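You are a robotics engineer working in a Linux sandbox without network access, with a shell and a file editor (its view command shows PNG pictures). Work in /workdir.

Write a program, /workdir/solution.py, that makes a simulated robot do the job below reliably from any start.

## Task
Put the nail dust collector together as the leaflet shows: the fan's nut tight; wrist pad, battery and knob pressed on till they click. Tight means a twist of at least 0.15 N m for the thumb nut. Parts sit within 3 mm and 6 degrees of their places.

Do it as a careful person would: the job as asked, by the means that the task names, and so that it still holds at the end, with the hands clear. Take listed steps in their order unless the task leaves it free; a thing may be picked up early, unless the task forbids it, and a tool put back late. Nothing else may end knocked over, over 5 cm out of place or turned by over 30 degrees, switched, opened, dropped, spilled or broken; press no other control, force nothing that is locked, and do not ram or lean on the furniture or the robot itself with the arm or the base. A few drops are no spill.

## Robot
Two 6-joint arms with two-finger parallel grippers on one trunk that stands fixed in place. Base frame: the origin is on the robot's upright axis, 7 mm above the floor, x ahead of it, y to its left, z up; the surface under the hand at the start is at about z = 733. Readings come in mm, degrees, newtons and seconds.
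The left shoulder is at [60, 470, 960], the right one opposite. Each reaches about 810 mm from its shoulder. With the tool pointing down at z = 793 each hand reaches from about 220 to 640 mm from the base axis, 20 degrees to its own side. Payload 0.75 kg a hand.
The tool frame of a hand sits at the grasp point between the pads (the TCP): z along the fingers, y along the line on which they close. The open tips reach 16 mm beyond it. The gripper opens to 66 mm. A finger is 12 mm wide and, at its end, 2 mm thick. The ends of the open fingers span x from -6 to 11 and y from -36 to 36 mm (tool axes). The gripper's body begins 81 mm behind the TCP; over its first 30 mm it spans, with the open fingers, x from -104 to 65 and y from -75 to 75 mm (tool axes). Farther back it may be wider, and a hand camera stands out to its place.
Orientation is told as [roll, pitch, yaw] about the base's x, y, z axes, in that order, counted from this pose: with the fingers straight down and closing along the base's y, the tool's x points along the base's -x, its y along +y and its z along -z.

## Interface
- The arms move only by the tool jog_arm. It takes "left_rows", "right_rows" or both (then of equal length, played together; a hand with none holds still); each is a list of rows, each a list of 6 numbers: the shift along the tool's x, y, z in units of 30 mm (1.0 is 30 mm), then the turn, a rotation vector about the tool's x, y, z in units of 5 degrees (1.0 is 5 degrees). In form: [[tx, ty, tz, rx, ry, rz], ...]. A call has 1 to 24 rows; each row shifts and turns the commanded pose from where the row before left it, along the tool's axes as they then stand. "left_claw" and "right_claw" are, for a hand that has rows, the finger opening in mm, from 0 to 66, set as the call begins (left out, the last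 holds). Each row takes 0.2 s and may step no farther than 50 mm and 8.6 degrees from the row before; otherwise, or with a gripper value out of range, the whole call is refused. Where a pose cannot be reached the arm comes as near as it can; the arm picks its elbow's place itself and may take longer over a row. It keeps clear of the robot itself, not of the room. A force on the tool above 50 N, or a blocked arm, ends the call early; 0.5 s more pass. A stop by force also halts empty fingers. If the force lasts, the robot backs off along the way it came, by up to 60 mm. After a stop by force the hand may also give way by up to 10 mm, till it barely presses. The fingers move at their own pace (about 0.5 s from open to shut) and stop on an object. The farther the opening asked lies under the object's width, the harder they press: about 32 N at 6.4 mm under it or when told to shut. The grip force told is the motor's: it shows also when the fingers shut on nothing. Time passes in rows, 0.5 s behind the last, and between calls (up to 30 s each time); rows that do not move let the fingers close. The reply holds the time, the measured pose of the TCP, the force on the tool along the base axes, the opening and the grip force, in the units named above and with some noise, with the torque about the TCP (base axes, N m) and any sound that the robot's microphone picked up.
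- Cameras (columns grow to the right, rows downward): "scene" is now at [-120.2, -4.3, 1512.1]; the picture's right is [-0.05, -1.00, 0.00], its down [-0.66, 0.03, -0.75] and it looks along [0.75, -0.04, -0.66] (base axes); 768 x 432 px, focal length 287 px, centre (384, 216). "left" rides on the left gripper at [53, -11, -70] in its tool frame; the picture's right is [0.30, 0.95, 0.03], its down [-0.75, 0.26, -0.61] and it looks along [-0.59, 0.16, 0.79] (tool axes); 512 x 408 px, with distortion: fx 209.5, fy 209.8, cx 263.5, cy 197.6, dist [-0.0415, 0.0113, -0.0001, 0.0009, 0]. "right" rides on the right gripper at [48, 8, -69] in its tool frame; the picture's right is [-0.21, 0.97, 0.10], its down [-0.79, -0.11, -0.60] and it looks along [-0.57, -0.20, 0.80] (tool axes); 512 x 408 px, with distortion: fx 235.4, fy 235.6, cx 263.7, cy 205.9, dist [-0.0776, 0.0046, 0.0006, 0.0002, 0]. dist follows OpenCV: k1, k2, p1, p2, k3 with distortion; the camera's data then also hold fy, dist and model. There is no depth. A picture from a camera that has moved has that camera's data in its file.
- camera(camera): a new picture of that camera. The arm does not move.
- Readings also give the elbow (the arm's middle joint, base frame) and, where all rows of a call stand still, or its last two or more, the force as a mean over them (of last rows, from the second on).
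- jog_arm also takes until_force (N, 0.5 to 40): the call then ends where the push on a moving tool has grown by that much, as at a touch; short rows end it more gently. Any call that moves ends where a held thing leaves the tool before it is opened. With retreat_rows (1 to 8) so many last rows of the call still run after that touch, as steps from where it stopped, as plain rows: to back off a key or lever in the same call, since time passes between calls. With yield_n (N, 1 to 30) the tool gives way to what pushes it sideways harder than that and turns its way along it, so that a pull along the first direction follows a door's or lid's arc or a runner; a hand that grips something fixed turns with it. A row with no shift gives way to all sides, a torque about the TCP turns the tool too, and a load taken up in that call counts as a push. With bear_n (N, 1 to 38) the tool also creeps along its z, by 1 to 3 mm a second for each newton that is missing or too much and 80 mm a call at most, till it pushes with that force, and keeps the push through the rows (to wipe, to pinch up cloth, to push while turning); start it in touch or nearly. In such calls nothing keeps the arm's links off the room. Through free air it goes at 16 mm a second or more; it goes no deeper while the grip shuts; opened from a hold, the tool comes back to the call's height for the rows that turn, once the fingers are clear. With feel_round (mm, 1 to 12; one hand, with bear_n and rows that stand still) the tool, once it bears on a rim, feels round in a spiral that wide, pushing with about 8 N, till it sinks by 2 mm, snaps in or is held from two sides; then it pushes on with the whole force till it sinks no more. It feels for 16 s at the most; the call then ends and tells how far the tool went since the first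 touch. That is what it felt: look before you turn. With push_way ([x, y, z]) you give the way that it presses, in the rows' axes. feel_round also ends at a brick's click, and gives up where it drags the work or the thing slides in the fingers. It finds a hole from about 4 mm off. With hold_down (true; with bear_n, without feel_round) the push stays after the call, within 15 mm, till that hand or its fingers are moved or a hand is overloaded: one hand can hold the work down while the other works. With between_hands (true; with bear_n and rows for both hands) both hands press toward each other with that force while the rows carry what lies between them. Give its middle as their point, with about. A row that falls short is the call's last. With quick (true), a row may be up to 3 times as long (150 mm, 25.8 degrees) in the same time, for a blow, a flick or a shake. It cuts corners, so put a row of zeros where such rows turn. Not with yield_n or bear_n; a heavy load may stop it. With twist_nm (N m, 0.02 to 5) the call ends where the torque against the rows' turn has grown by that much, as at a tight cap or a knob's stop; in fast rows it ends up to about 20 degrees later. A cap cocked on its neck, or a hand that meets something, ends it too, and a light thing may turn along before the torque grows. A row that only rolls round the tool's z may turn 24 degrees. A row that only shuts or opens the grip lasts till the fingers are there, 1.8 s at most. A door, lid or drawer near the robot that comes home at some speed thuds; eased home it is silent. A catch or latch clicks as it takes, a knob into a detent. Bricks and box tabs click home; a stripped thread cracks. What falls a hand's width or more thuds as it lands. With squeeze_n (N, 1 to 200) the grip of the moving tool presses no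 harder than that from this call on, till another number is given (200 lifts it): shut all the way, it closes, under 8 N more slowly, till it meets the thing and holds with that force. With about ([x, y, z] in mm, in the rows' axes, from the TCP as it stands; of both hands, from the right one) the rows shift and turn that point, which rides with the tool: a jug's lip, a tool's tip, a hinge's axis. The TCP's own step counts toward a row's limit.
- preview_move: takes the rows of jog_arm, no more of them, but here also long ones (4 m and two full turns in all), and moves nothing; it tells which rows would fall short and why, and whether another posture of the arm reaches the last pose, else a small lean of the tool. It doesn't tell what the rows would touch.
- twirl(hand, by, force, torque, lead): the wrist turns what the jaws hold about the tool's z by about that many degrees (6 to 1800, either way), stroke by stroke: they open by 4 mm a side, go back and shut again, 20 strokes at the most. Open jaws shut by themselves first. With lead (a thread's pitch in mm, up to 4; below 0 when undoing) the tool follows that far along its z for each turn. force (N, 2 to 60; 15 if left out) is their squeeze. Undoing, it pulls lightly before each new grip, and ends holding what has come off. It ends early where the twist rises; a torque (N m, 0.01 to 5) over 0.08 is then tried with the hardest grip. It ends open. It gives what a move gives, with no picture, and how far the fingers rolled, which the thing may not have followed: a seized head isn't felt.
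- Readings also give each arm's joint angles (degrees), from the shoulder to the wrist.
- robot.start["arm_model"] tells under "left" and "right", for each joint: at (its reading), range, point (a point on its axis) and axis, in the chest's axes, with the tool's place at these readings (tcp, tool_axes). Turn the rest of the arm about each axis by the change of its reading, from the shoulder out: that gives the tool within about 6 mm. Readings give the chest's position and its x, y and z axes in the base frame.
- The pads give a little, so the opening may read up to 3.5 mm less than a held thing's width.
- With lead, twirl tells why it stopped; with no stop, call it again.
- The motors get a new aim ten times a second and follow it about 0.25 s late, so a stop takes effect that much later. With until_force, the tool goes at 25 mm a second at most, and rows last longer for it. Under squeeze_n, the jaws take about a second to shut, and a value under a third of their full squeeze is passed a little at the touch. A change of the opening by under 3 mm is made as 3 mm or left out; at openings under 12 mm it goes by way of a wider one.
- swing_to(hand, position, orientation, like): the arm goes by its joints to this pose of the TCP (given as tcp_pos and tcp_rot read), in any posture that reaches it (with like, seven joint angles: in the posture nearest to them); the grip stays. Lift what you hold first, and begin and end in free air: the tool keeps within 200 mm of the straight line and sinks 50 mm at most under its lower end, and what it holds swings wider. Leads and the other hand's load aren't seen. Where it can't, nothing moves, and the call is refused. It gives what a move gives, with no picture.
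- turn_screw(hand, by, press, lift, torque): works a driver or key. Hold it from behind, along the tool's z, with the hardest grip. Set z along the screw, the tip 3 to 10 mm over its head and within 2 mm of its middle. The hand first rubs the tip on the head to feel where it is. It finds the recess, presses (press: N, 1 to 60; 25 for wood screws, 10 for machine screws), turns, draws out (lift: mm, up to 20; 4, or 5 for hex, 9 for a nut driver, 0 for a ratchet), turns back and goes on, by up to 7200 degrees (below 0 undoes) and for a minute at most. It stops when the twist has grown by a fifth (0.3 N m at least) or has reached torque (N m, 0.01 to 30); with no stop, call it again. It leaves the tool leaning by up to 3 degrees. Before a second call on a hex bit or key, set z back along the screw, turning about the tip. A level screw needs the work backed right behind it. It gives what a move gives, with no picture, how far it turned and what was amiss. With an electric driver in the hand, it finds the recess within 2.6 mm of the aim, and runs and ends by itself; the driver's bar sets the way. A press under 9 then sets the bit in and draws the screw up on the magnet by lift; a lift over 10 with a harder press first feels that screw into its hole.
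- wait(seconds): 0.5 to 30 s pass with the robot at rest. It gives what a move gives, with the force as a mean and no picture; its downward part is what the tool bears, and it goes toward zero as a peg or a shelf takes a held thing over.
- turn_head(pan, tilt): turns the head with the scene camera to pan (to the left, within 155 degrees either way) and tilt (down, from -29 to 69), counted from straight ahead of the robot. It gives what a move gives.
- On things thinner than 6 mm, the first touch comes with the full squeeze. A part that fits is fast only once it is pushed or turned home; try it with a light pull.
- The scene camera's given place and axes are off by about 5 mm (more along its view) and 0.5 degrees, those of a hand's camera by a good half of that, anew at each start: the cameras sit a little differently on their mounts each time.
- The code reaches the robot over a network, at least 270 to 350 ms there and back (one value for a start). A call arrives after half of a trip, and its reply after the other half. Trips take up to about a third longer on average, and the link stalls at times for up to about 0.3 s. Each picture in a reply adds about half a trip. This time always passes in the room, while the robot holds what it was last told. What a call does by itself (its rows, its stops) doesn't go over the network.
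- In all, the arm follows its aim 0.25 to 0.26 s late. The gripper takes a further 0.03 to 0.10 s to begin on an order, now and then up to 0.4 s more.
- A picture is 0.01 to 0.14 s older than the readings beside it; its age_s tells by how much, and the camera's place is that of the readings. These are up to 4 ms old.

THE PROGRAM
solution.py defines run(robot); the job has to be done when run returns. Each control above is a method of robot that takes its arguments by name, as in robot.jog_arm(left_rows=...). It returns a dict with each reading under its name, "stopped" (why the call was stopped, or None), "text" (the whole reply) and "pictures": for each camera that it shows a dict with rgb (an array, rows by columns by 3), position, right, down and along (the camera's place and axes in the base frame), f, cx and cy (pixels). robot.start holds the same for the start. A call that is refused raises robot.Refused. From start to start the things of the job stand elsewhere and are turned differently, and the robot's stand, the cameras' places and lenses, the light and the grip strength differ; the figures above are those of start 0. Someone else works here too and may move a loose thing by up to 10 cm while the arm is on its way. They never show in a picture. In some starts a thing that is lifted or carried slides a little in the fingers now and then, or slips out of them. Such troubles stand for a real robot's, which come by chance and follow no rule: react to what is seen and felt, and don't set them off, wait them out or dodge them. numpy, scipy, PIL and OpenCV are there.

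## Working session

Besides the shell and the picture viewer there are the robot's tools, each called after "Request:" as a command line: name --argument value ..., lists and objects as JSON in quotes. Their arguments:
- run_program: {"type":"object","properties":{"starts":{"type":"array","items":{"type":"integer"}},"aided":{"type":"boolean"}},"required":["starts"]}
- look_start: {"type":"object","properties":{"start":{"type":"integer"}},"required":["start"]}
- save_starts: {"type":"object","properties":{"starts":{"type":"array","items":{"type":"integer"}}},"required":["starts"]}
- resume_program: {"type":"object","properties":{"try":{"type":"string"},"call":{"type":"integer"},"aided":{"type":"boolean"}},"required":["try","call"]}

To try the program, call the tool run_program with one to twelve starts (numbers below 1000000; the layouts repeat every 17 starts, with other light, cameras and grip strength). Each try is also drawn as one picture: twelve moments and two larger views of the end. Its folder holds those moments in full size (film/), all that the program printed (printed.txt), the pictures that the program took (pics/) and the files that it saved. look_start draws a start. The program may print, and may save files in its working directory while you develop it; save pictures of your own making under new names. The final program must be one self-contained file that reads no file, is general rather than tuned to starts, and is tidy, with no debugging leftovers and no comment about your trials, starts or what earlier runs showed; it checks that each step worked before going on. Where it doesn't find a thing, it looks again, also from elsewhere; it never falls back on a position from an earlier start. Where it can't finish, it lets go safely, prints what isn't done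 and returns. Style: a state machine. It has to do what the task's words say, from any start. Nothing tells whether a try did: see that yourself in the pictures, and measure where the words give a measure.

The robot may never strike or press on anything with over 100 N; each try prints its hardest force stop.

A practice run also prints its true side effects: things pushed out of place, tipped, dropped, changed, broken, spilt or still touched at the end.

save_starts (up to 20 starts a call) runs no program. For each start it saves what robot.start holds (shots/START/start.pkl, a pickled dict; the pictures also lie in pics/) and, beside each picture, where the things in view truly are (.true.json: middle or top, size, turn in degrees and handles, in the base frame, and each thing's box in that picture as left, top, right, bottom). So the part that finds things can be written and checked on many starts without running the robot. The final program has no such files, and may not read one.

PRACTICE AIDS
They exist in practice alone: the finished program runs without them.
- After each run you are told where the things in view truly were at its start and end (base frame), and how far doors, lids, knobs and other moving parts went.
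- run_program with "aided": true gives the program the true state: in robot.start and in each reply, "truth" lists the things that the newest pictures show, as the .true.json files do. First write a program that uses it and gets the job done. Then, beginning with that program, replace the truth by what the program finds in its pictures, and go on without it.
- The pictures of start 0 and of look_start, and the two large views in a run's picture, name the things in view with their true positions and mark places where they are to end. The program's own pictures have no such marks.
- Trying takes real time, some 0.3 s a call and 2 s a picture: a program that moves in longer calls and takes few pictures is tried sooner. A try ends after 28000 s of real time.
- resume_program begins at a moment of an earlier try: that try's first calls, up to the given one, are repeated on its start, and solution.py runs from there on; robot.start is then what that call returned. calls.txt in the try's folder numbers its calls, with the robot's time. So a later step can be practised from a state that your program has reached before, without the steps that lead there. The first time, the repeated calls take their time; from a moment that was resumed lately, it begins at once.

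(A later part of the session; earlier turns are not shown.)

Request:
run_program --starts '[3]' --aided true

```text
start 3: the program ran to its end; ended at 434 s after 195 calls; force stops 0; side effects: none; picture: runs/021_start3/film.png
truly, at the start (base frame, mm): dust collector base middle [443.0, -115.0, 770.0], turned 3.0 degrees; black fan rotor middle [472.0, 108.0, 759.0], turned 43.0 degrees; white fan duct middle [520.0, 298.0, 787.0], turned -117.0 degrees; teal carbon filter middle [411.0, -445.0, 757.0], turned 9.0 degrees; yellow pleated filter middle [517.0, -273.0, 757.0], turned 98.0 degrees; metal grille middle [407.0, -315.0, 757.0], turned -174.0 degrees; thumb nut middle [318.0, 83.0, 756.0], turned -83.0 degrees; pink wrist pad middle [569.0, -411.0, 767.0], turned 100.0 degrees; blue battery pack middle [351.0, 178.0, 761.0], turned -177.0 degrees; black speed knob middle [512.0, -436.0, 758.0], turned 179.0 degrees; duct board middle [392.0, 202.0, 751.0], turned -86.0 degrees; filter board middle [462.0, -363.0, 753.0], turned -81.0 degrees; leaflet middle [715.0, -21.0, 877.0], turned -84.0 degrees
truly, at the end (base frame, mm): dust collector base middle [443.0, -115.0, 770.0], turned 3.0 degrees; black fan rotor middle [472.0, 108.0, 759.0], turned 43.0 degrees; white fan duct middle [520.0, 298.0, 787.0], turned -117.0 degrees; teal carbon filter middle [411.0, -445.0, 757.0], turned 9.0 degrees; yellow pleated filter middle [517.0, -273.0, 757.0], turned 98.0 degrees; metal grille middle [407.0, -315.0, 757.0], turned -174.0 degrees; thumb nut middle [318.0, 83.0, 756.0], turned -83.0 degrees; pink wrist pad middle [569.0, -411.0, 767.0], turned 100.0 degrees; blue battery pack middle [351.0, 178.0, 761.0], turned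 -177.0 degrees; black speed knob middle [512.0, -436.0, 758.0], turned 179.0 degrees; duct board middle [392.0, 202.0, 751.0], turned -86.0 degrees; filter board middle [462.0, -363.0, 753.0], turned -81.0 degrees; leaflet middle [715.0, -21.0, 877.0], turned -84.0 degrees
```

```bash
cd /workdir; cat src/i_job.py
```

```text
# ---------------------------------------------------------------- the job

# Views of the base from which an arm is calibrated: distance, roll, least tilt, cant and finger opening.
CALIBRATION_VIEWS = ((210, 0, 0, 0, 66), (140, -80, 0, 15, 66), (120, -160, 20, 0, 50), (130, -30, 40, -15, 40),
                     (140, 80, 0, -15, 50), (120, 160, 40, 10, 66), (90, 40, 0, 0, 66))
# How far a pose may be off, along and about x, y and z.
LYING, STANDING, HELD = (6, 6, 4, 4, 4, 8), (4, 4, 0.2, 0.05, 0.05, 2), (2, 1, 2, 2, 3, 2)


def levelled(pose):
    """The pose set flat on the table, unless it is clearly tilted."""
    return shift(*pose[:2, 3]) @ turn(z=bearing(pose[:, 0])) if arccos(pose[2, 2]) < 1.5 else pose


def label_up(pose, picture):
    """The pose of the lying battery, turned so that its top is the end that bears the print."""
    options = [pose, pose @ shift(z=67.5) @ turn(y=180)]
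    patch = lattice((-12, -11.6, 42), (12, -11.6, 60), 1)[None]
    blues = [log_colour(picture.colours(picture.pixels(place(option, patch)))) @ TINTS[BLUE] for option in options]
    return options[int(np.argmax([np.abs(np.diff(blue)).mean() for blue in blues]))]


class Job:
    """Each state is a method that returns the next one. A Setback leads to recover."""

    def __init__(self, robot):
        self.robot = robot
        self.calibration = Calibration(robot.start)
        self.arms = [Arm(robot, side, self.calibration) for side in SHOULDERS]
        self.bench = Bench()
        self.planner = Planner(self.arms, self.bench)
        self.to_do = list(PARTS)[1:]
        self.fastened = set()
        self.setbacks = Counter()
        self.arm, self.name = self.arms[0], 'base'
        self.plan = self.held = self.stops = self.lifted_at = None
        self.tries = 0
        self.pictures, self.searched = [], []

    def run(self, state):
        while state:
            note('==', state.__name__, self.name, self.arm.side); snapshot(self, state)  #DEV
            try:
                state = state()
            except (Setback, self.robot.Refused) as setback:
                print(f'{self.name}: {setback}')
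                note('SETBACK', setback)  #DEV
                self.setbacks[self.name] += 1
                state = self.recover if self.setbacks[self.name] < 5 else None

    # ---- moving about

    @property
    def part(self):
        return PARTS[self.name]

    def middle(self, name):
        return place(self.bench.poses[name], SHAPES[name].cloud()).mean(0)

    def load(self):
        """Points round the hand and what it holds."""
        return np.vstack([hand_cloud(self.arm.opening), place(inverse(self.held.pose), self.part.shape.cloud())])

    def travel(self, joints, opening=None):
        arm = self.arm
        if not arm.aim_known:
            arm.swing(np.clip(arm.joints + (0, -3, 0, 0, 3, 0), *JOINT_RANGE))
        if self.held:
            arm.glide(self.planner.path(arm, joints, self.load(), self.name), 22)
        else:
            arm.glide(self.planner.path(arm, joints, hand_cloud(max(arm.opening, opening or 0))), 32, opening)

    def use(self, arm):
        """Only one arm is out over the table at a time."""
        if arm is not self.arm:
            self.park()
            self.arm, self.pictures = arm, []

    def park(self):
        if np.abs(self.arm.joints - self.arm.home).max() > 3:
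            self.travel(self.arm.home, 66)

    def release(self):
        self.arm.grip(open_for(self.held))
        self.held = None
        self.arm.slide(25 * UP - 25 * self.arm.tool[:3, 2], 12)

    # ---- looking

    def look_over_table(self, *kept):
        shot = self.robot.camera(camera='scene')['pictures']['scene']
        self.bench.survey(Picture(shot, self.calibration.to_work(shot_pose(shot))), *kept)
        keep(self.bench.overview.pose, dict(self.bench.poses))  #DEV

    def look(self, keeping=0):
        """Takes a picture with the working hand, and keeps so many of the earlier ones."""
        self.pictures = (self.pictures + [self.arm.look()])[-1 - keeping:]
        return self.pictures[-1]

    def face(self, point, distance, sideways, slant):
        """Takes a hand to where its camera sees the point."""
        options = [(*self.planner.viewpoint(arm, point, distance, sideways, slant), arm) for arm in self.arms]
        cost, joints, arm = min(options, key=lambda option: option[0] + 2 * (option[2] is not self.arm))
        if not np.isfinite(cost):
            raise Setback('no place to look from')
        self.use(arm)
        self.travel(joints, 66)

    def screens(self, name):
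        """What may hide the named thing: the collector and what the hand holds."""
        found = [(SHAPES[other], self.bench.poses[other]) for other in self.bench.fitted
                 if other != name and (name, other) != ('base', 'duct')]
        if self.held and name != self.name:
            found.append((self.part.shape, self.arm.tool @ inverse(self.held.pose)))
        return found

    def recognise(self, name, near, slack=LYING):
        """The best match for the part within a hand's length of a point, if it is good enough."""
        shape, picture = self.bench.look_of(name), self.pictures[-1]
        guesses = [self.bench.poses[name]] if name in self.bench.poses else []
        for rest in PARTS[name].rests:
            found = [pose for _, pose in search(picture, shape, *rest, near, 130, 5, likely_floor(name))]
            guesses += found + [found[0] @ inverse(rest.pose) @ turn(z=yaw) @ rest.pose for yaw in range(90, int(rest.period), 90)]
        best = best_fit(shape, guesses, picture, slack, self.screens(name)[-1:] if self.held else ())
        whole = len(shape.seen_from(best.pose, picture.eye)[0])
        note('recognise', name, best.share, best.count, whole, between(np.eye(4), best.pose), 'moved', length(best.pose[:2, 3] - near[:2])); keep(picture.pose, {name: best.pose})  #DEV
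        return best if best.share > 0.4 and best.count > min(0.5 * whole, 110) else None

    def track(self, name, slack):
        """Refines a known pose; tells whether the newest picture still shows the thing near it."""
        shape, screens, pose, picture = self.bench.look_of(name), self.screens(name), self.bench.poses[name], self.pictures[-1]
        match = best_fit(shape, [pose], picture, slack, screens)
        if match.count < 25:
            note('track', name, 'hidden', match.count)  #DEV
            return len(self.pictures) > 1
        first = match.share  #DEV
        if match.share < 0.75:
            match = best_fit(shape, [pose] + [shift(*offset) @ pose @ turn(z=yaw) for offset in np.vstack([ring(4) * 6, ring(8) * 13])
                                              for yaw in (-4, 4)], picture, slack, screens)
        if match.share > 0.5 and length(between(pose, match.pose)[:3]) > 4:
            self.pictures = [picture]
        joint = fit(shape, match.pose, self.pictures, slack, (5, 3, 2, 2), screens)
        note('track', name, first, match.share, match.count, 'all', joint.share, joint.count, between(pose, joint.pose)); keep(picture.pose, {name: joint.pose})  #DEV
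        if match.share > 0.5:
            self.bench.move(name, joint.pose)
        return match.share > 0.5

    def track_collector(self, name):
        """Refines the collector's pose by the named part of it, and seeks it if it has moved."""
        if not self.track(name, STANDING):
            self.pictures, known = self.pictures[-1:], self.bench.poses['base']
            match = self.recognise('base', known[:3, 3])
            self.bench.move('base', levelled(match.pose) if match else known)
            if not match or not self.track(name, STANDING):
                self.bench.move('base', known)
                raise Setback('the collector is not where it was')

    def gripping(self):
        return bool(self.held) and self.arm.opening > max(1.2, self.held.width - 6)

    def check_grip(self):
        if not self.gripping():
            raise Setback('it is not in the fingers')

    def measure_hold(self, slack=HELD):
        """Finds how the part sits in the fingers."""
        self.check_grip()
        pose, pinch = self.arm.tool @ inverse(self.held.pose), self.arm.tool @ shift(PAD_MIDDLE, 0, TIP - 5)
        best = None
        for lean, swing in sorted(itertools.product((0, -6, 6, -12, 12), (0, -6, 6, -15, 15, -28, 28)), key=length):
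            match = fit(self.part.shape, pinch @ turn(lean, swing) @ inverse(pinch) @ pose, self.pictures[-1:], slack,
                        (20, 14, 11, 8, 6, 4, 3, 2, 2), self.screens(self.name), pinch)
            if not best or match.share > best.share + 0.05:
                best = match
            if best.share > 0.62:
                break
            slack = (5, 2, 5, 4, 4, 5)
        note('hold', lean, swing, best.share, best.count, between(self.held.pose, inverse(best.pose) @ self.arm.tool), 'w', self.arm.opening); keep(self.pictures[-1].pose, {self.name: best.pose})  #DEV
        self.held = self.held._replace(pose=inverse(best.pose) @ self.arm.tool)
        self.bench.move(self.name, best.pose)

    def seat_tool(self):
        """The tool's pose that puts the held part on its seat."""
        costs = self.planner.seat_costs(self.arm, self.name, [self.held], spare=0.5)[:, 0]
        tools = np.array(self.planner.seats(self.name)) @ self.held.pose
        if not np.isfinite(costs.min()):
            raise Setback('it cannot be seated as it is held')
        return tools[(costs + np.abs(self.arm.solve(tools) - self.arm.joints).max(1) / 100).argmin()]

    def best_stop(self):
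        poses = [pose for pose, _ in self.stops]
        costs = self.planner.grasp_costs(self.arm, self.name, poses, [self.held], spare=1)[:, 0, 0] + [cost for _, cost in self.stops]
        if not np.isfinite(costs.min()):
            raise Setback('there is nowhere to put it')
        return poses[costs.argmin()]

    def off_seat(self):
        """The six-vector from the nearest seat to the part."""
        pose = self.arm.tool @ inverse(self.held.pose) if self.held else self.bench.poses[self.name]
        return min((between(seat, pose) for seat in self.planner.seats(self.name)), key=length)

    # ---- states

    def survey(self):
        for arm in self.arms:
            arm.swing(arm.home)
        self.robot.turn_head(pan=0, tilt=48)
        self.look_over_table()
        return self.calibrate

    def calibrate(self):
        for arm in sorted(self.arms, key=lambda arm: length((SHOULDERS[arm.side] - self.middle('base'))[:2])):
            self.use(arm)
            for distance, roll, tilt, cant, opening in CALIBRATION_VIEWS:
                cost, joints = self.planner.viewpoint(arm, self.middle('base'), distance, 0, 0, (roll, roll - 20, roll + 20), tilt, cant)
                if not np.isfinite(cost):
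                    continue
                self.travel(joints, opening)
                shot = arm.shot()
                self.calibration.add_fingers(arm.side, shot, arm.opening)
                self.pictures = [self.calibration.picture(arm.side, arm.joints, shot, arm.opening)]
                match = self.recognise('base', self.middle('base'), (20, 20, 20, 4, 4, 8))
                if match and match.share > 0.55:
                    match = fit(SHAPES['base'], match.pose, self.pictures, (20, 20, 20, 4, 4, 8), (3, 2), pivot=match.pose)
                    self.calibration.add_base(arm.side, arm.joints, self.pictures[0], match)
                    self.bench.move('base', self.calibration.bases[-1])
        note('calibrated', self.calibration.table, self.calibration.scale * 208, true('base'))  #DEV
        self.bench.fitted.append('base')
        return self.choose

    def choose(self):
        """Looks over the table and decides what to do next."""
        self.park()
        self.look_over_table()
        self.stops = None
        if not self.to_do:
            return None
        if 'nut' in self.to_do and self.planner.base_too_far():
            return self.make_room
        self.name = self.to_do[0]
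        return self.check if self.name in self.bench.fitted else self.find

    def make_room(self):
        """Chooses where the base has to go for the nut to be in reach, and what has to give way to it first."""
        self.name, self.stops = 'base', self.planner.base_stops()
        if not self.stops:
            raise Setback('there is no free place within reach')
        goal = self.stops[0][0]
        note('base goal', between(np.eye(4), goal), self.stops[0][1], self.planner.in_the_way(goal))  #DEV
        if self.planner.in_the_way(goal):
            self.name = self.planner.in_the_way(goal)[0]
            self.stops = [stop for stop in self.planner.free_stops(self.name) if length(stop[0][:3, 3] - goal[:3, 3]) > 190]
        else:
            self.stops = [stop for stop in self.stops if not self.planner.in_the_way(stop[0])]
        return self.find

    def find(self):
        """Measures the part from two sides with a hand camera."""
        name, bench, size = self.name, self.bench, length(np.ptp(self.part.shape.cloud(), 0)[:2]) / 2
        guesses = [self.middle(name)] if name in bench.poses else []
        for point in guesses:
            for sideways, slant in ((35, 15), (-35, 30)):
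                self.face(point, 95 + size, sideways, slant)
                picture, match = self.look(), self.recognise(name, point)
                if match:
                    bench.move(name, label_up(match.pose, picture) if name == 'battery' and match.pose[2, 2] < 0.5 else match.pose)
                    self.face(self.middle(name), 55 + size, -1.3 * sideways, 25)
                    self.look(1)
                    if self.track(name, LYING):
                        return self.prepare
        raise Setback('not found')

    def prepare(self):
        """Chooses the arm and the grasp, and whether the part has to be set down on the way."""
        if self.stops:
            self.plan = self.planner.to_table(self.name, self.stops)
        else:
            self.plan = self.planner.to_seat(self.name)
            if self.plan.cost > RELAY_COST + 2:
                stops = self.planner.relay_stops(self.name)
                relay = self.planner.to_table(self.name, stops)
                note('relay', self.plan.cost, relay.cost, len(stops))  #DEV
                if relay.cost < self.plan.cost:
                    self.plan, self.stops = relay, stops
        if not np.isfinite(self.plan.cost):
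            raise Setback('no grasp reaches it')
        note('plan', self.plan.cost, self.plan.arm.side, 'tilt', float(arccos(-self.plan.grasp.pose[2, 2])), 'lean', self.plan.lean, 'at', self.plan.grasp.pose[:3, 3])  #DEV
        return self.pick

    def pick(self):
        name, (_, arm, grasp, lean) = self.name, self.plan
        self.use(arm)

        def goal(back):
            return self.bench.poses[name] @ leaning(grasp, lean) @ shift(z=-back)

        self.travel(arm.solve(shift(z=25) @ goal(25)), open_for(grasp))
        arm.glide([arm.solve(shift(z=10) @ goal(15))])
        for attempt in range(3):
            self.look(2)
            if not self.track(name, LYING):
                raise Setback('it is not where it was')
            miss = between(goal(0), arm.tool)
            note('miss', miss)  #DEV
            if (np.abs(miss[:3]) < (1.8, 2.5, 1.8)).all():
                break
            arm.settle(goal(0), place(goal(0), (0, 0, TIP - 3)), (1.2, 1.5, 2, 2.5))
        self.held = grasp._replace(pose=inverse(self.bench.poses[name]) @ arm.tool)
        arm.grip(0)
        return self.drag if name == 'base' else self.lift

    def drag(self):
        """Slides the base over the table by its shaft."""
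        start, goal = self.bench.poses['base'], self.best_stop()
        self.check_grip()
        self.arm.slide(place(goal, (*FAN, 1.5)) - place(start, (*FAN, 0)), 6)
        self.bench.move('base', goal)
        note('dragged', between(np.eye(4), start), between(np.eye(4), goal), self.arm.force, true('base'))  #DEV
        self.arm.relax()
        self.release()
        return self.choose

    def lift(self):
        arm = self.arm
        arm.slide(50 * UP)
        self.lifted_at, self.tries = arm.joints, 0
        self.look()
        self.measure_hold((3, 3, 3, 5, 5, 5))
        note(true(self.name))  #DEV
        return self.set_down if self.stops else self.align

    def set_down(self):
        arm, pose = self.arm, self.best_stop()
        note('set down', between(np.eye(4), pose))  #DEV
        self.travel(arm.solve(shift(z=45) @ pose @ self.held.pose))
        self.look()
        self.measure_hold((3, 3, 3, 5, 5, 5))
        goal = pose @ self.held.pose
        arm.descend(goal, goal[:3, 3], (4, 2, 1.5, 4), 6, 2)
        self.bench.move(self.name, pose)
        note(true(self.name))  #DEV
        self.release()
        return self.choose

    def align(self):
        """Carries the part to where the camera sees most of its host, and measures both."""
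        arm, host, goal = self.arm, self.part.host, self.seat_tool()
        tools = np.array([shift(*offset) @ shift(z=self.part.entry + height) @ goal for height in (40, 75)
                          for offset in np.vstack([np.zeros((1, 3)), ring(8) * 50, ring(8) * 100])])
        tools = tools[(leeway(arm.solve(tools)) > 0) & (self.bench.clearance(tools, self.load(), self.name) > 18)]
        if not len(tools):
            raise Setback('no place to look from')
        shot = self.robot.start['pictures'][arm.side]
        counts = [len(self.calibration.picture(arm.side, arm.solve(tool), shot, arm.opening).edges(
            self.bench.look_of(host), self.bench.poses[host], 2, self.screens(host)[:-1] + [(self.part.shape, tool @ inverse(self.held.pose))])[0])
            for tool in tools]
        self.travel(arm.solve(tools[np.argmax(counts / (1 + length(tools[:, :3, 3] - goal[:3, 3]) / 300))]))
        self.look()
        self.measure_hold()
        self.track_collector(host)
        return self.insert

    def insert(self):
        """Lowers the part into its guide, feeling round for it if need be."""
        arm, part = self.arm, self.part

        def sink():
            for _ in range(8):
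                before = self.off_seat()[2]
                if before < 1.5 or before > part.entry - 2:
                    break
                arm.glide([arm.solve(shift(z=max(before - 8, -3)) @ self.seat_tool())], 3)
                note('  sink', self.off_seat(), arm.force, true_rel(self.name))  #DEV
                if before - self.off_seat()[2] < 2:
                    break
            return self.off_seat()[2] < (part.entry - 3 if part.hold else 2)

        self.travel(arm.solve(shift(z=part.entry + 35) @ self.seat_tool()))
        arm.glide([arm.solve(shift(z=part.entry + 24) @ self.seat_tool())], 5)
        self.look(1)
        self.measure_hold()
        self.track_collector(part.host)
        entry = shift(z=part.entry) @ self.seat_tool()
        arm.descend(entry, (entry @ inverse(self.held.pose))[:3, 3], (0.5, 2, 1, 0.4 if len(part.turns) < 3 else 10), 5, 5)
        note('  down', self.off_seat(), true_rel(self.name))  #DEV
        if not sink():
            arm.bear(5, feel_round=4)
            note('  felt', self.off_seat(), true_rel(self.name))  #DEV
            if self.off_seat()[2] < part.entry - 2:
                dragged = (arm.tool - entry) @ inverse(self.held.pose)
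                self.bench.move('base', shift(*dragged[:2, 3]) @ self.bench.poses['base'])
            if not sink():
                raise Setback('it does not go in')
        arm.relax()
        self.look()
        self.measure_hold()
        note('  in', self.off_seat(), true_rel(self.name))  #DEV
        self.release()
        self.bench.fitted.append(self.name)
        return self.check

    def check(self):
        """Sees how the part sits."""
        name, part, bench = self.name, self.part, self.bench
        self.face(self.middle(name), 110, 50, 35 if part.hold else 20)
        self.look()
        self.track_collector(part.host)
        guesses = [shift(z=height) @ seat for seat in self.planner.seats(name)[:4] for height in (0, part.entry / 2, part.entry)]
        match = best_fit(part.shape, guesses, self.pictures[0], (1.5, 1.5, 5, 3, 3, 5), self.screens(name))
        bench.poses[name] = match.pose
        off = self.off_seat()
        note('check', match.share, match.count, off, true_rel(name)); keep(self.pictures[0].pose, {name: match.pose})  #DEV
        if match.share < 0.4 or length(off[:2]) > 3 or length(off[3:5]) > 5 or off[2] > (part.entry if part.hold else 2.5):
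            bench.fitted.remove(name)
            raise Setback('it is not on its seat')
        if part.hold and (name not in self.fastened or off[2] > 2.5):
            return self.tighten if part.hold == 'screw' else self.press
        self.to_do.remove(name)
        return self.choose

    def tighten(self):
        """Winds the nut down stroke by stroke, and twists it tight while pressing the collector onto the table."""
        self.use(self.planner.nut_turners(self.bench.poses['base'])[0])
        arm, bench = self.arm, self.bench
        stands = shift(*FAN, 44.3 + TIP) @ np.array([turn(z=yaw) @ turn(y=180) @ shift(-1.7) for yaw in range(0, 360, 5)])
        stand = stands[np.abs(arm.solve(bench.poses['base'] @ stands)[:, 5] + 160).argmin()]
        self.travel(arm.solve(shift(z=45) @ bench.poses['base'] @ stand), 50)
        free = True
        for stroke in range(16):
            self.look()
            self.track_collector('base')
            match = best_fit(SHAPES['nut'], [bench.poses['base'] @ shift(*FAN, z) for z in (42, 45, 48)], self.pictures[0], (1, 1, 4, .1, .1, .1))
            bench.poses['nut'] = match.pose
            note('nut at', match.share, self.off_seat()[:3]); keep(self.pictures[0].pose, {'nut': match.pose})  #DEV
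            if match.share < 0.35:
                raise Setback('it is not on the shaft')
            stand = stands[np.abs(arm.solve(bench.poses['base'] @ stands)[:, 5] + 160).argmin()]
            goal = bench.poses['base'] @ stand
            arm.settle(goal, place(goal, (0, 0, TIP)), (0.9, 1.4, 2, 10))
            arm.grip(0)
            if not 20 < arm.opening / self.calibration.scale < 28:
                raise Setback('the fingers are not on it')
            if free or self.off_seat()[2] > 2:
                free = arm.roll(165, 15, twist_nm=0.1)
            else:
                arm.follow([arm.strain(7, place(arm.tool, (0, 0, TIP)))], 3)
                note('strained', arm.force, between(goal, arm.tool)[:3])  #DEV
                free = arm.roll(arm.aim[5] + 46, 2, twist_nm=0.26)
                arm.relax()
                if not free:
                    self.fastened.add('nut')
            note(between(goal, arm.tool)[:3], true_rel('nut'), true('base') and true('base')['yaw'])  #DEV
            arm.grip(50)
            if 'nut' in self.fastened:
                arm.slide(50 * UP)
                return self.check
            arm.roll(-160)
        raise Setback('it does not get tight')

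    def press(self):
        """Pushes on the part with the shut fingertips, harder and harder, till it clicks."""
        top = place(self.bench.poses[self.name], (0, 0, self.part.shape.cloud()[:, 2].max()))
        arm, goal = self.planner.presser(self.name, top)
        self.use(arm)
        self.travel(arm.solve(shift(z=30) @ goal), 0)
        arm.descend(goal, top, (1, 2, 3, 10), 5, 0)
        arm.heard = ''
        for force in (15, 25, 36):
            arm.bear(force)
            note('press', force, between(shift(*top), arm.tool @ inverse(goal) @ shift(*top)), true_rel(self.name))  #DEV
            if 'click' in arm.heard:
                self.fastened.add(self.name)
                arm.slide(40 * UP)
                return self.check
        raise Setback('it does not click')

    def recover(self):
        arm = self.arm
        if self.name == 'base' or not self.gripping():
            self.held = None
        arm.relax()
        if not self.held and arm.opening > 2:
            arm.grip(arm.opening + 15)
        if arm.tool[2, 3] < 200:
            arm.slide(50 * UP, 5)
        if not self.held:
            return self.choose
        self.travel(self.lifted_at)
        self.look_over_table(self.name)
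        self.tries += 1
        if self.tries > 2 or not np.isfinite(self.planner.seat_costs(arm, self.name, [self.held], 0.5).min()):
            self.stops = self.planner.relay_stops(self.name) + [(pose, cost + 30) for pose, cost in self.planner.free_stops(self.name)]
        return self.set_down if self.stops else self.align


def run(robot):
    job = Job(robot)
    job.run(job.survey)
```

```bash
cd /workdir; cat runs/021_start3/notes.txt; cat src/c_parts.py
```

```text
195 0 [ -3.2  59.8  23.6  -6.3 -31.6 -14.8] [ 4.5 12.8 21.3 19.8 28.2 16.1] [0.7 0.7 0.8 0.7 0.5 0.4 0.5 0.5 0.6 0.4 0.6 0.5 0.8 0.7 0.6 0.6] [-0.1 -0.6 -0.4 -0.1 -0.3 -0.2 -0.8  0.3 -0.5 -0.7 -0.5 -0.3 -0.6 -0.3  0.1 -0.2]
195 1 [  0.7  63.5  11.5   7.7 -51.2  -4.2] [ 4.1 15.  11.2 10.  27.5 15.3] [0.8 0.8 0.7 0.8 0.4 0.4 0.5 0.6 0.5 0.5 0.6 0.7 0.9 0.6 0.9 0.6] [-0.2 -0.2 -0.2 -0.1 -0.3 -0.5 -0.5 -0.5 -0.4 -0.9 -1.  -0.7 -0.8 -0.8 -0.6 -0.5]
195 2 [ -1.1  64.3  27.3 -18.4 -35.3   2.2] [ 9.  14.1 17.2 26.5 18.8 30.9] [0.7 0.6 0.7 0.5 0.7 0.4 0.5 0.6 0.7 0.6 0.6 0.8 1.  0.9 0.5 0.7] [-0.3 -0.1 -0.5 -0.4  0.  -0.7 -0.6 -0.2 -0.5 -0.5 -0.3 -0.5 -0.3 -0.2 -0.4 -0.2]
195 3 [  0.3  66.8   6.    3.3 -38.9  -4.7] [ 4.7 15.5 13.1 11.7 25.2 10.6] [0.7 0.5 0.6 0.6 0.6 0.5 0.4 0.6 0.6 0.6 0.9 0.7 0.9 0.9 0.8 0.8] [-0.2 -0.1  0.  -0.1 -0.2 -0.7 -0.5 -0.7 -0.7 -0.6 -0.1 -0.3 -0.9 -0.3 -0.4 -0.5]
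195 cpu 0.56


# ---------------------------------------------------------------- the parts

# Sections of the finger on the tool's +y side: z, least and most x, least and most y beyond the pad.
FINGER = ((16.2, -1.7, 7.9, 0, 2.9), (-20, -15, 15, 3, 19), (-32, -19.5, 18, 4.5, 25), (-64, -22, 19, 5, 36))
PAD_MIDDLE, PAD_HALF, TIP = 3.0, 4.8, 16.2

# Places on the base, whose x runs toward the console and whose y toward the battery.
FAN = (-38.5, 11.5)
WELL = (65.5, 34.6)
PIN = (65.5, -34.7)
BOARD = 5.5  # thickness of the two boards on the table
HEIGHT_DOUBT = 2.5  # how deep a thing may seem to lie in the table or a board


def base_shape():
    shape = Shape(Box((-103, -77.5, 0), (103, 77.5, 16.8)), Box((30.2, -71.8, 0), (99.7, 71.8, 39.9)),
                  Drum(3, 17, 53.5, *FAN), Drum(2.5, 40, 49.5, *PIN))
    shape.rounded_box((FAN[0] - 51.8, FAN[1] - 51.8, 17.1), (FAN[0] + 51.8, FAN[1] + 51.8, 22.5), 0.1, (22, 22, 2), DARK)
    shape.rectangle((*WELL, 40.4), (20.5, 12.8), (12, 8), DARK)
    shape.circle((*FAN, 21.8), 19.8, 30, LIGHT)
    shape.circle((*FAN, 53.5), 2.9, 8)
    shape.rod((*FAN, 25), (*FAN, 51), 5, ANY, 3.8)
    shape.circle((*PIN, 49.5), 2.8, 8)
    shape.rod((*PIN, 40.4), (*PIN, 49.5), 3, ANY, 2.8)
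    shape.rounded_box((29.7, -72.4, 13.3), (100.2, 72.4, 40.4), 3.8, (14, 28, 3), underside=False)
    shape.rounded_box((-104, -78.2, -2), (104, 78.2, 17.1), 3.6, (30, 24, 2), BLUE, underside=False)
    return shape


def rotor_shape():
    shape = Shape(Drum(16.3, 0, 19.2), envelopes=(Drum(44.7, 1, 10),))
    shape.circle((0, 0, 19.2), 16.2, 32)
    shape.circle((0, 0, 19.2), 4, 24, DARK)
    blade = ((17, 3, 1.2), (32, 4, 1.2), (44.7, 12.3, 1.2), (44.7, 45.9, 10.2), (32, 43.4, 10.4), (17, 45, 10.8))
    for yaw in np.arange(7) * 360 / 7:
        corners = [place(turn(z=yaw + angle), (radius, 0, z)) for radius, angle, z in blade]
        for start, end, count in zip(corners, corners[1:], (2, 3, 5, 3, 2)):
            shape.line(start, end, count)
    return shape


def duct_shape():
    shape = Shape(Box((-60.6, -72.1, 0), (-53, 72.1, 77.2)), Box((53, -72.1, 0), (60.6, 72.1, 77.2)),
                  Box((-60.6, 64.5, 0), (60.6, 72.1, 77.2)), Box((-60.6, -72.1, 0), (60.6, -41.5, 77.2)),
                  envelopes=(Box((-54, -42, 40), (54, 65, 43.5)),))
    shape.rectangle((0, 0, 77.2), (60.6, 72.1), (26, 30))
    shape.rectangle((0, 0, 0.6), (60.6, 72.1), (14, 16))
    for x, y in itertools.product((-60.6, 60.6), (-72.1, 72.1)):
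        shape.line((x, y, 0), (x, y, 77.2), 10)
    shape.rectangle((0, FAN[1], 77.2), (52.5, 52.5), (22, 22), DARK)
    shape.rectangle((0, -57.4, 77.2), (30.6, 4.9), (18, 4), DARK)
    shape.fine = True
    for bar, gap, side in itertools.product(np.arange(-3, 4) * 14.44, np.array([-1.5, -0.5, 0.5, 1.5]) * 14.44, (-1, 1)):
        shape.add([(bar + 1.3 * side, FAN[1] + gap, 44)], (0, side, 0), LIGHT)
        shape.add([(gap, FAN[1] + bar + 1.3 * side, 44)], (-side, 0, 0), LIGHT)
    return shape


def body_shape():
    """The base with the duct on it."""
    base, duct, offset = base_shape(), duct_shape(), PARTS['duct'].seat[:3, 3]
    shape = Shape(*base.solids, *[Box(box.low + offset, box.high + offset) for box in duct.solids])
    shape.samples = np.vstack([base.samples, duct.samples[duct.samples[:, -1] == 0] + np.r_[offset, np.zeros(12)]])
    return shape


def filter_shape(tint):
    bars = [Box((-52, y - half, 0), (52, y + half, 15.5)) for y, half in ((-50, 2), (0, 3.7), (50, 2))]
    shape = Shape(Box((-52, -52, 0), (52, 52, 5.8)), *bars, *[Box((x - 2, -52, 0), (x + 2, 52, 15.5)) for x in (-50, 50)])
    shape.rounded_box((-52, -52, 0.5), (52, 52, 15.5), 0.1, (22, 22, 2), tint)
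    for y in (-25.85, 25.85):
        shape.rectangle((0, y, 5.8), (-48, 22.15), (16, 7), tint)
    shape.fine = True
    for y in (-25.85, 25.85):
        shape.rectangle((0, y, 15.5), (48, 22.15), (20, 9))
    return shape


def grille_shape():
    shape = Shape(Box((-52.2, -52.2, 0), (52.2, 52.2, 4.6)), Box((-17, -2.9, 0), (17, 2.9, 15.4)))
    shape.rectangle((0, 0, 4.6), (52.2, 52.2), (30, 30))
    shape.fine = True
    for x, y in itertools.product((np.arange(12) - 5.5) * 7.7, (-27, 27)):
        shape.rectangle((x, y, 4.6), (1.9, 18.1), (1, 2), DARK)
    shape.rectangle((0, 0, 15.4), (17, 2.9), (8, 2))
    return shape


def wheel_shape(height, tint):
    """A cylinder with chamfered ends."""
    shape = Shape(Drum(13.3, 1, height - 1), Drum(12.3, 0, height))
    shape.circle((0, 0, height), 12.3, 20)
    shape.circle((0, 0, height - 1.1), 13.4, 28, tint, 0, np.c_[ring(28) * 0 + (0, 0, 1), ring(28) - (0, 0, 1)])
    shape.circle((0, 0, 1.1), 13.4, 28, tint)
    shape.rod((0, 0, 1), (0, 0, height - 1), 4, tint, 13.4)
    return shape


def nut_shape():
    shape = wheel_shape(12.5, YELLOW)
    shape.circle((0, 0, 12.5), 3.9, 16, DARK)
    return shape


def pad_shape():
    shape = Shape(Box((-55.8, -11.5, 12.8), (55.8, 11.5, 30.2)), Box((-30, -4.3, 0), (30, 4.3, 12)))
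    shape.rounded_box((-57.6, -13.3, 11), (57.6, 13.3, 32), 6, (18, 9, 5), PINK)
    return shape


def battery_shape():
    shape = Shape(Box((-18.3, -10.8, 0.7), (18.3, 10.8, 66.7)))
    shape.rounded_box((-19, -11.6, 0), (19, 11.6, 67.5), 2.5, (12, 7, 18), BLUE)
    return shape


def board_shape():
    shape = Shape(Box((-139, -146, -20), (139, 146, BOARD - HEIGHT_DOUBT)))
    shape.rectangle((0, 0, BOARD), (137.5, 144.7), (28, 28), BLUE)
    return shape


def leaflet_point(across, up):
    """The point of the leaflet's face at these shares of its width and height."""
    return np.array([420 * across - 210, 150 * up - 92, 265 * up])


def leaflet_shape():
    shape = Shape(envelopes=tuple(Box(leaflet_point(0, up) - (12, 16, 0), (222, 100, 265 * up + 45)) for up in np.arange(7) / 7))
    corners = [leaflet_point(*corner) for corner in ((0, 0), (1, 0), (1, 1), (0, 1))]
    for i in range(4):
        shape.line(corners[i], corners[(i + 1) % 4], (30, 16)[i % 2], LIGHT)
    return shape


# A way for a part to lie on a level surface: its pose over the middle of its footprint, and the
# turn about the vertical after which it looks the same again.
Rest = namedtuple('Rest', 'pose period')
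# The tool's pose in the part's frame, the part's width there, and the cost of choosing this grasp.
Grasp = namedtuple('Grasp', 'pose width cost')
# seat: the pose in the host's frame; turns: the yaws that it may have there; entry: how far above the
# seat it meets its guide; hold: how it is fastened.
Part = namedtuple('Part', 'shape rests grasps host seat turns entry hold')


def grasps(point, bite, width, yaws, tilts=range(-50, 51, 10), cost=0.0, tilt_cost=1.0):
    """Grasps from above with the fingertips `bite` beyond the point, tilted about the closing line."""
    found = []
    for yaw, tilt in itertools.product(yaws, tilts):
        sag = PAD_HALF * abs(math.sin(math.radians(tilt))) - bite * (1 - math.cos(math.radians(tilt)))
        pose = shift(*point) @ shift(z=max(sag, 0)) @ turn(z=yaw) @ turn(y=180 + tilt) @ shift(-PAD_MIDDLE, 0, bite - TIP)
        found.append(Grasp(pose, width, cost + tilt_cost * (tilt / 30) ** 2))
    return found


def upright(period):
    return [Rest(np.eye(4), period)]


def filter_part(tint, height):
    return Part(filter_shape(tint), upright(180), grasps((0, 0, 11.8), 3.7, 7.4, HALVES), 'duct', shift(0, FAN[1], height),
                HALVES, 77.2 - height, None)


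ROUND, HALVES = range(0, 360, 15), (0, 180)
PARTS = {
    'base': Part(base_shape(), upright(360), grasps((*FAN, 36), 8, 7.6, ROUND), None, None, None, 0, None),
    'rotor': Part(rotor_shape(), upright(360 / 7), grasps((0, 0, 15.7), 3.5, 32.6, ROUND), 'base', shift(*FAN, 21.8),
                  ROUND, 31.7, None),
    'nut': Part(nut_shape(), upright(0), grasps((0, 0, 7.5), 5, 26.6, ROUND), 'base', shift(*FAN, 41.3), ROUND, 12.2, 'screw'),
    'duct': Part(duct_shape(), upright(360),
                 [grasp for point, width, yaws in (((56.5, -5, 65), 8, (90, 270)), ((-56.5, -5, 65), 8, (90, 270)),
                                                   ((0, 68.1, 65), 8, HALVES), ((0, -56.5, 65), 31, HALVES))
                  for grasp in grasps(point, 12, width, yaws)],
                 'base', shift(FAN[0], 0, 17.1), (0,), 5.4, None),
    'teal filter': filter_part(TEAL, 43.2),
    'yellow filter': filter_part(YELLOW, 58.8),
    'grille': Part(grille_shape(), upright(180), grasps((0, 0, 11), 4.2, 5.8, HALVES), 'duct', shift(0, FAN[1], 74.8),
                   HALVES, 2.4, None),
    'pad': Part(pad_shape(), upright(180), grasps((0, 0, 22), 7, 26.6, HALVES), 'duct', shift(0, -57.4, 66.2),
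                HALVES, 11, 'click'),
    'battery': Part(battery_shape(), [Rest(shift(0, -33.7, 11.6) @ turn(x=-90), 180)] + upright(180),
                    grasps((0, 0, 50), 7, 38.4, (90, 270), range(-120, 121, 10), tilt_cost=0.1)
                    + grasps((0, 0, 55), 10, 23.2, HALVES), 'base', shift(*WELL, 20), (0,), 20.4, 'click'),
    'knob': Part(wheel_shape(17.4, DARK), upright(0), grasps((0, 0, 11), 6, 26.8, ROUND), 'base', shift(*PIN, 40.4),
                 ROUND, 9.1, 'click'),
}
BOARDS = {'left board': 1, 'right board': -1}
SHAPES = {'trunk': Shape(Box((100, -700, 0), (178, 700, 140))), 'leaflet': leaflet_shape(), 'body': body_shape(),
          **dict.fromkeys(BOARDS, board_shape()), **{name: part.shape for name, part in PARTS.items()}}
```

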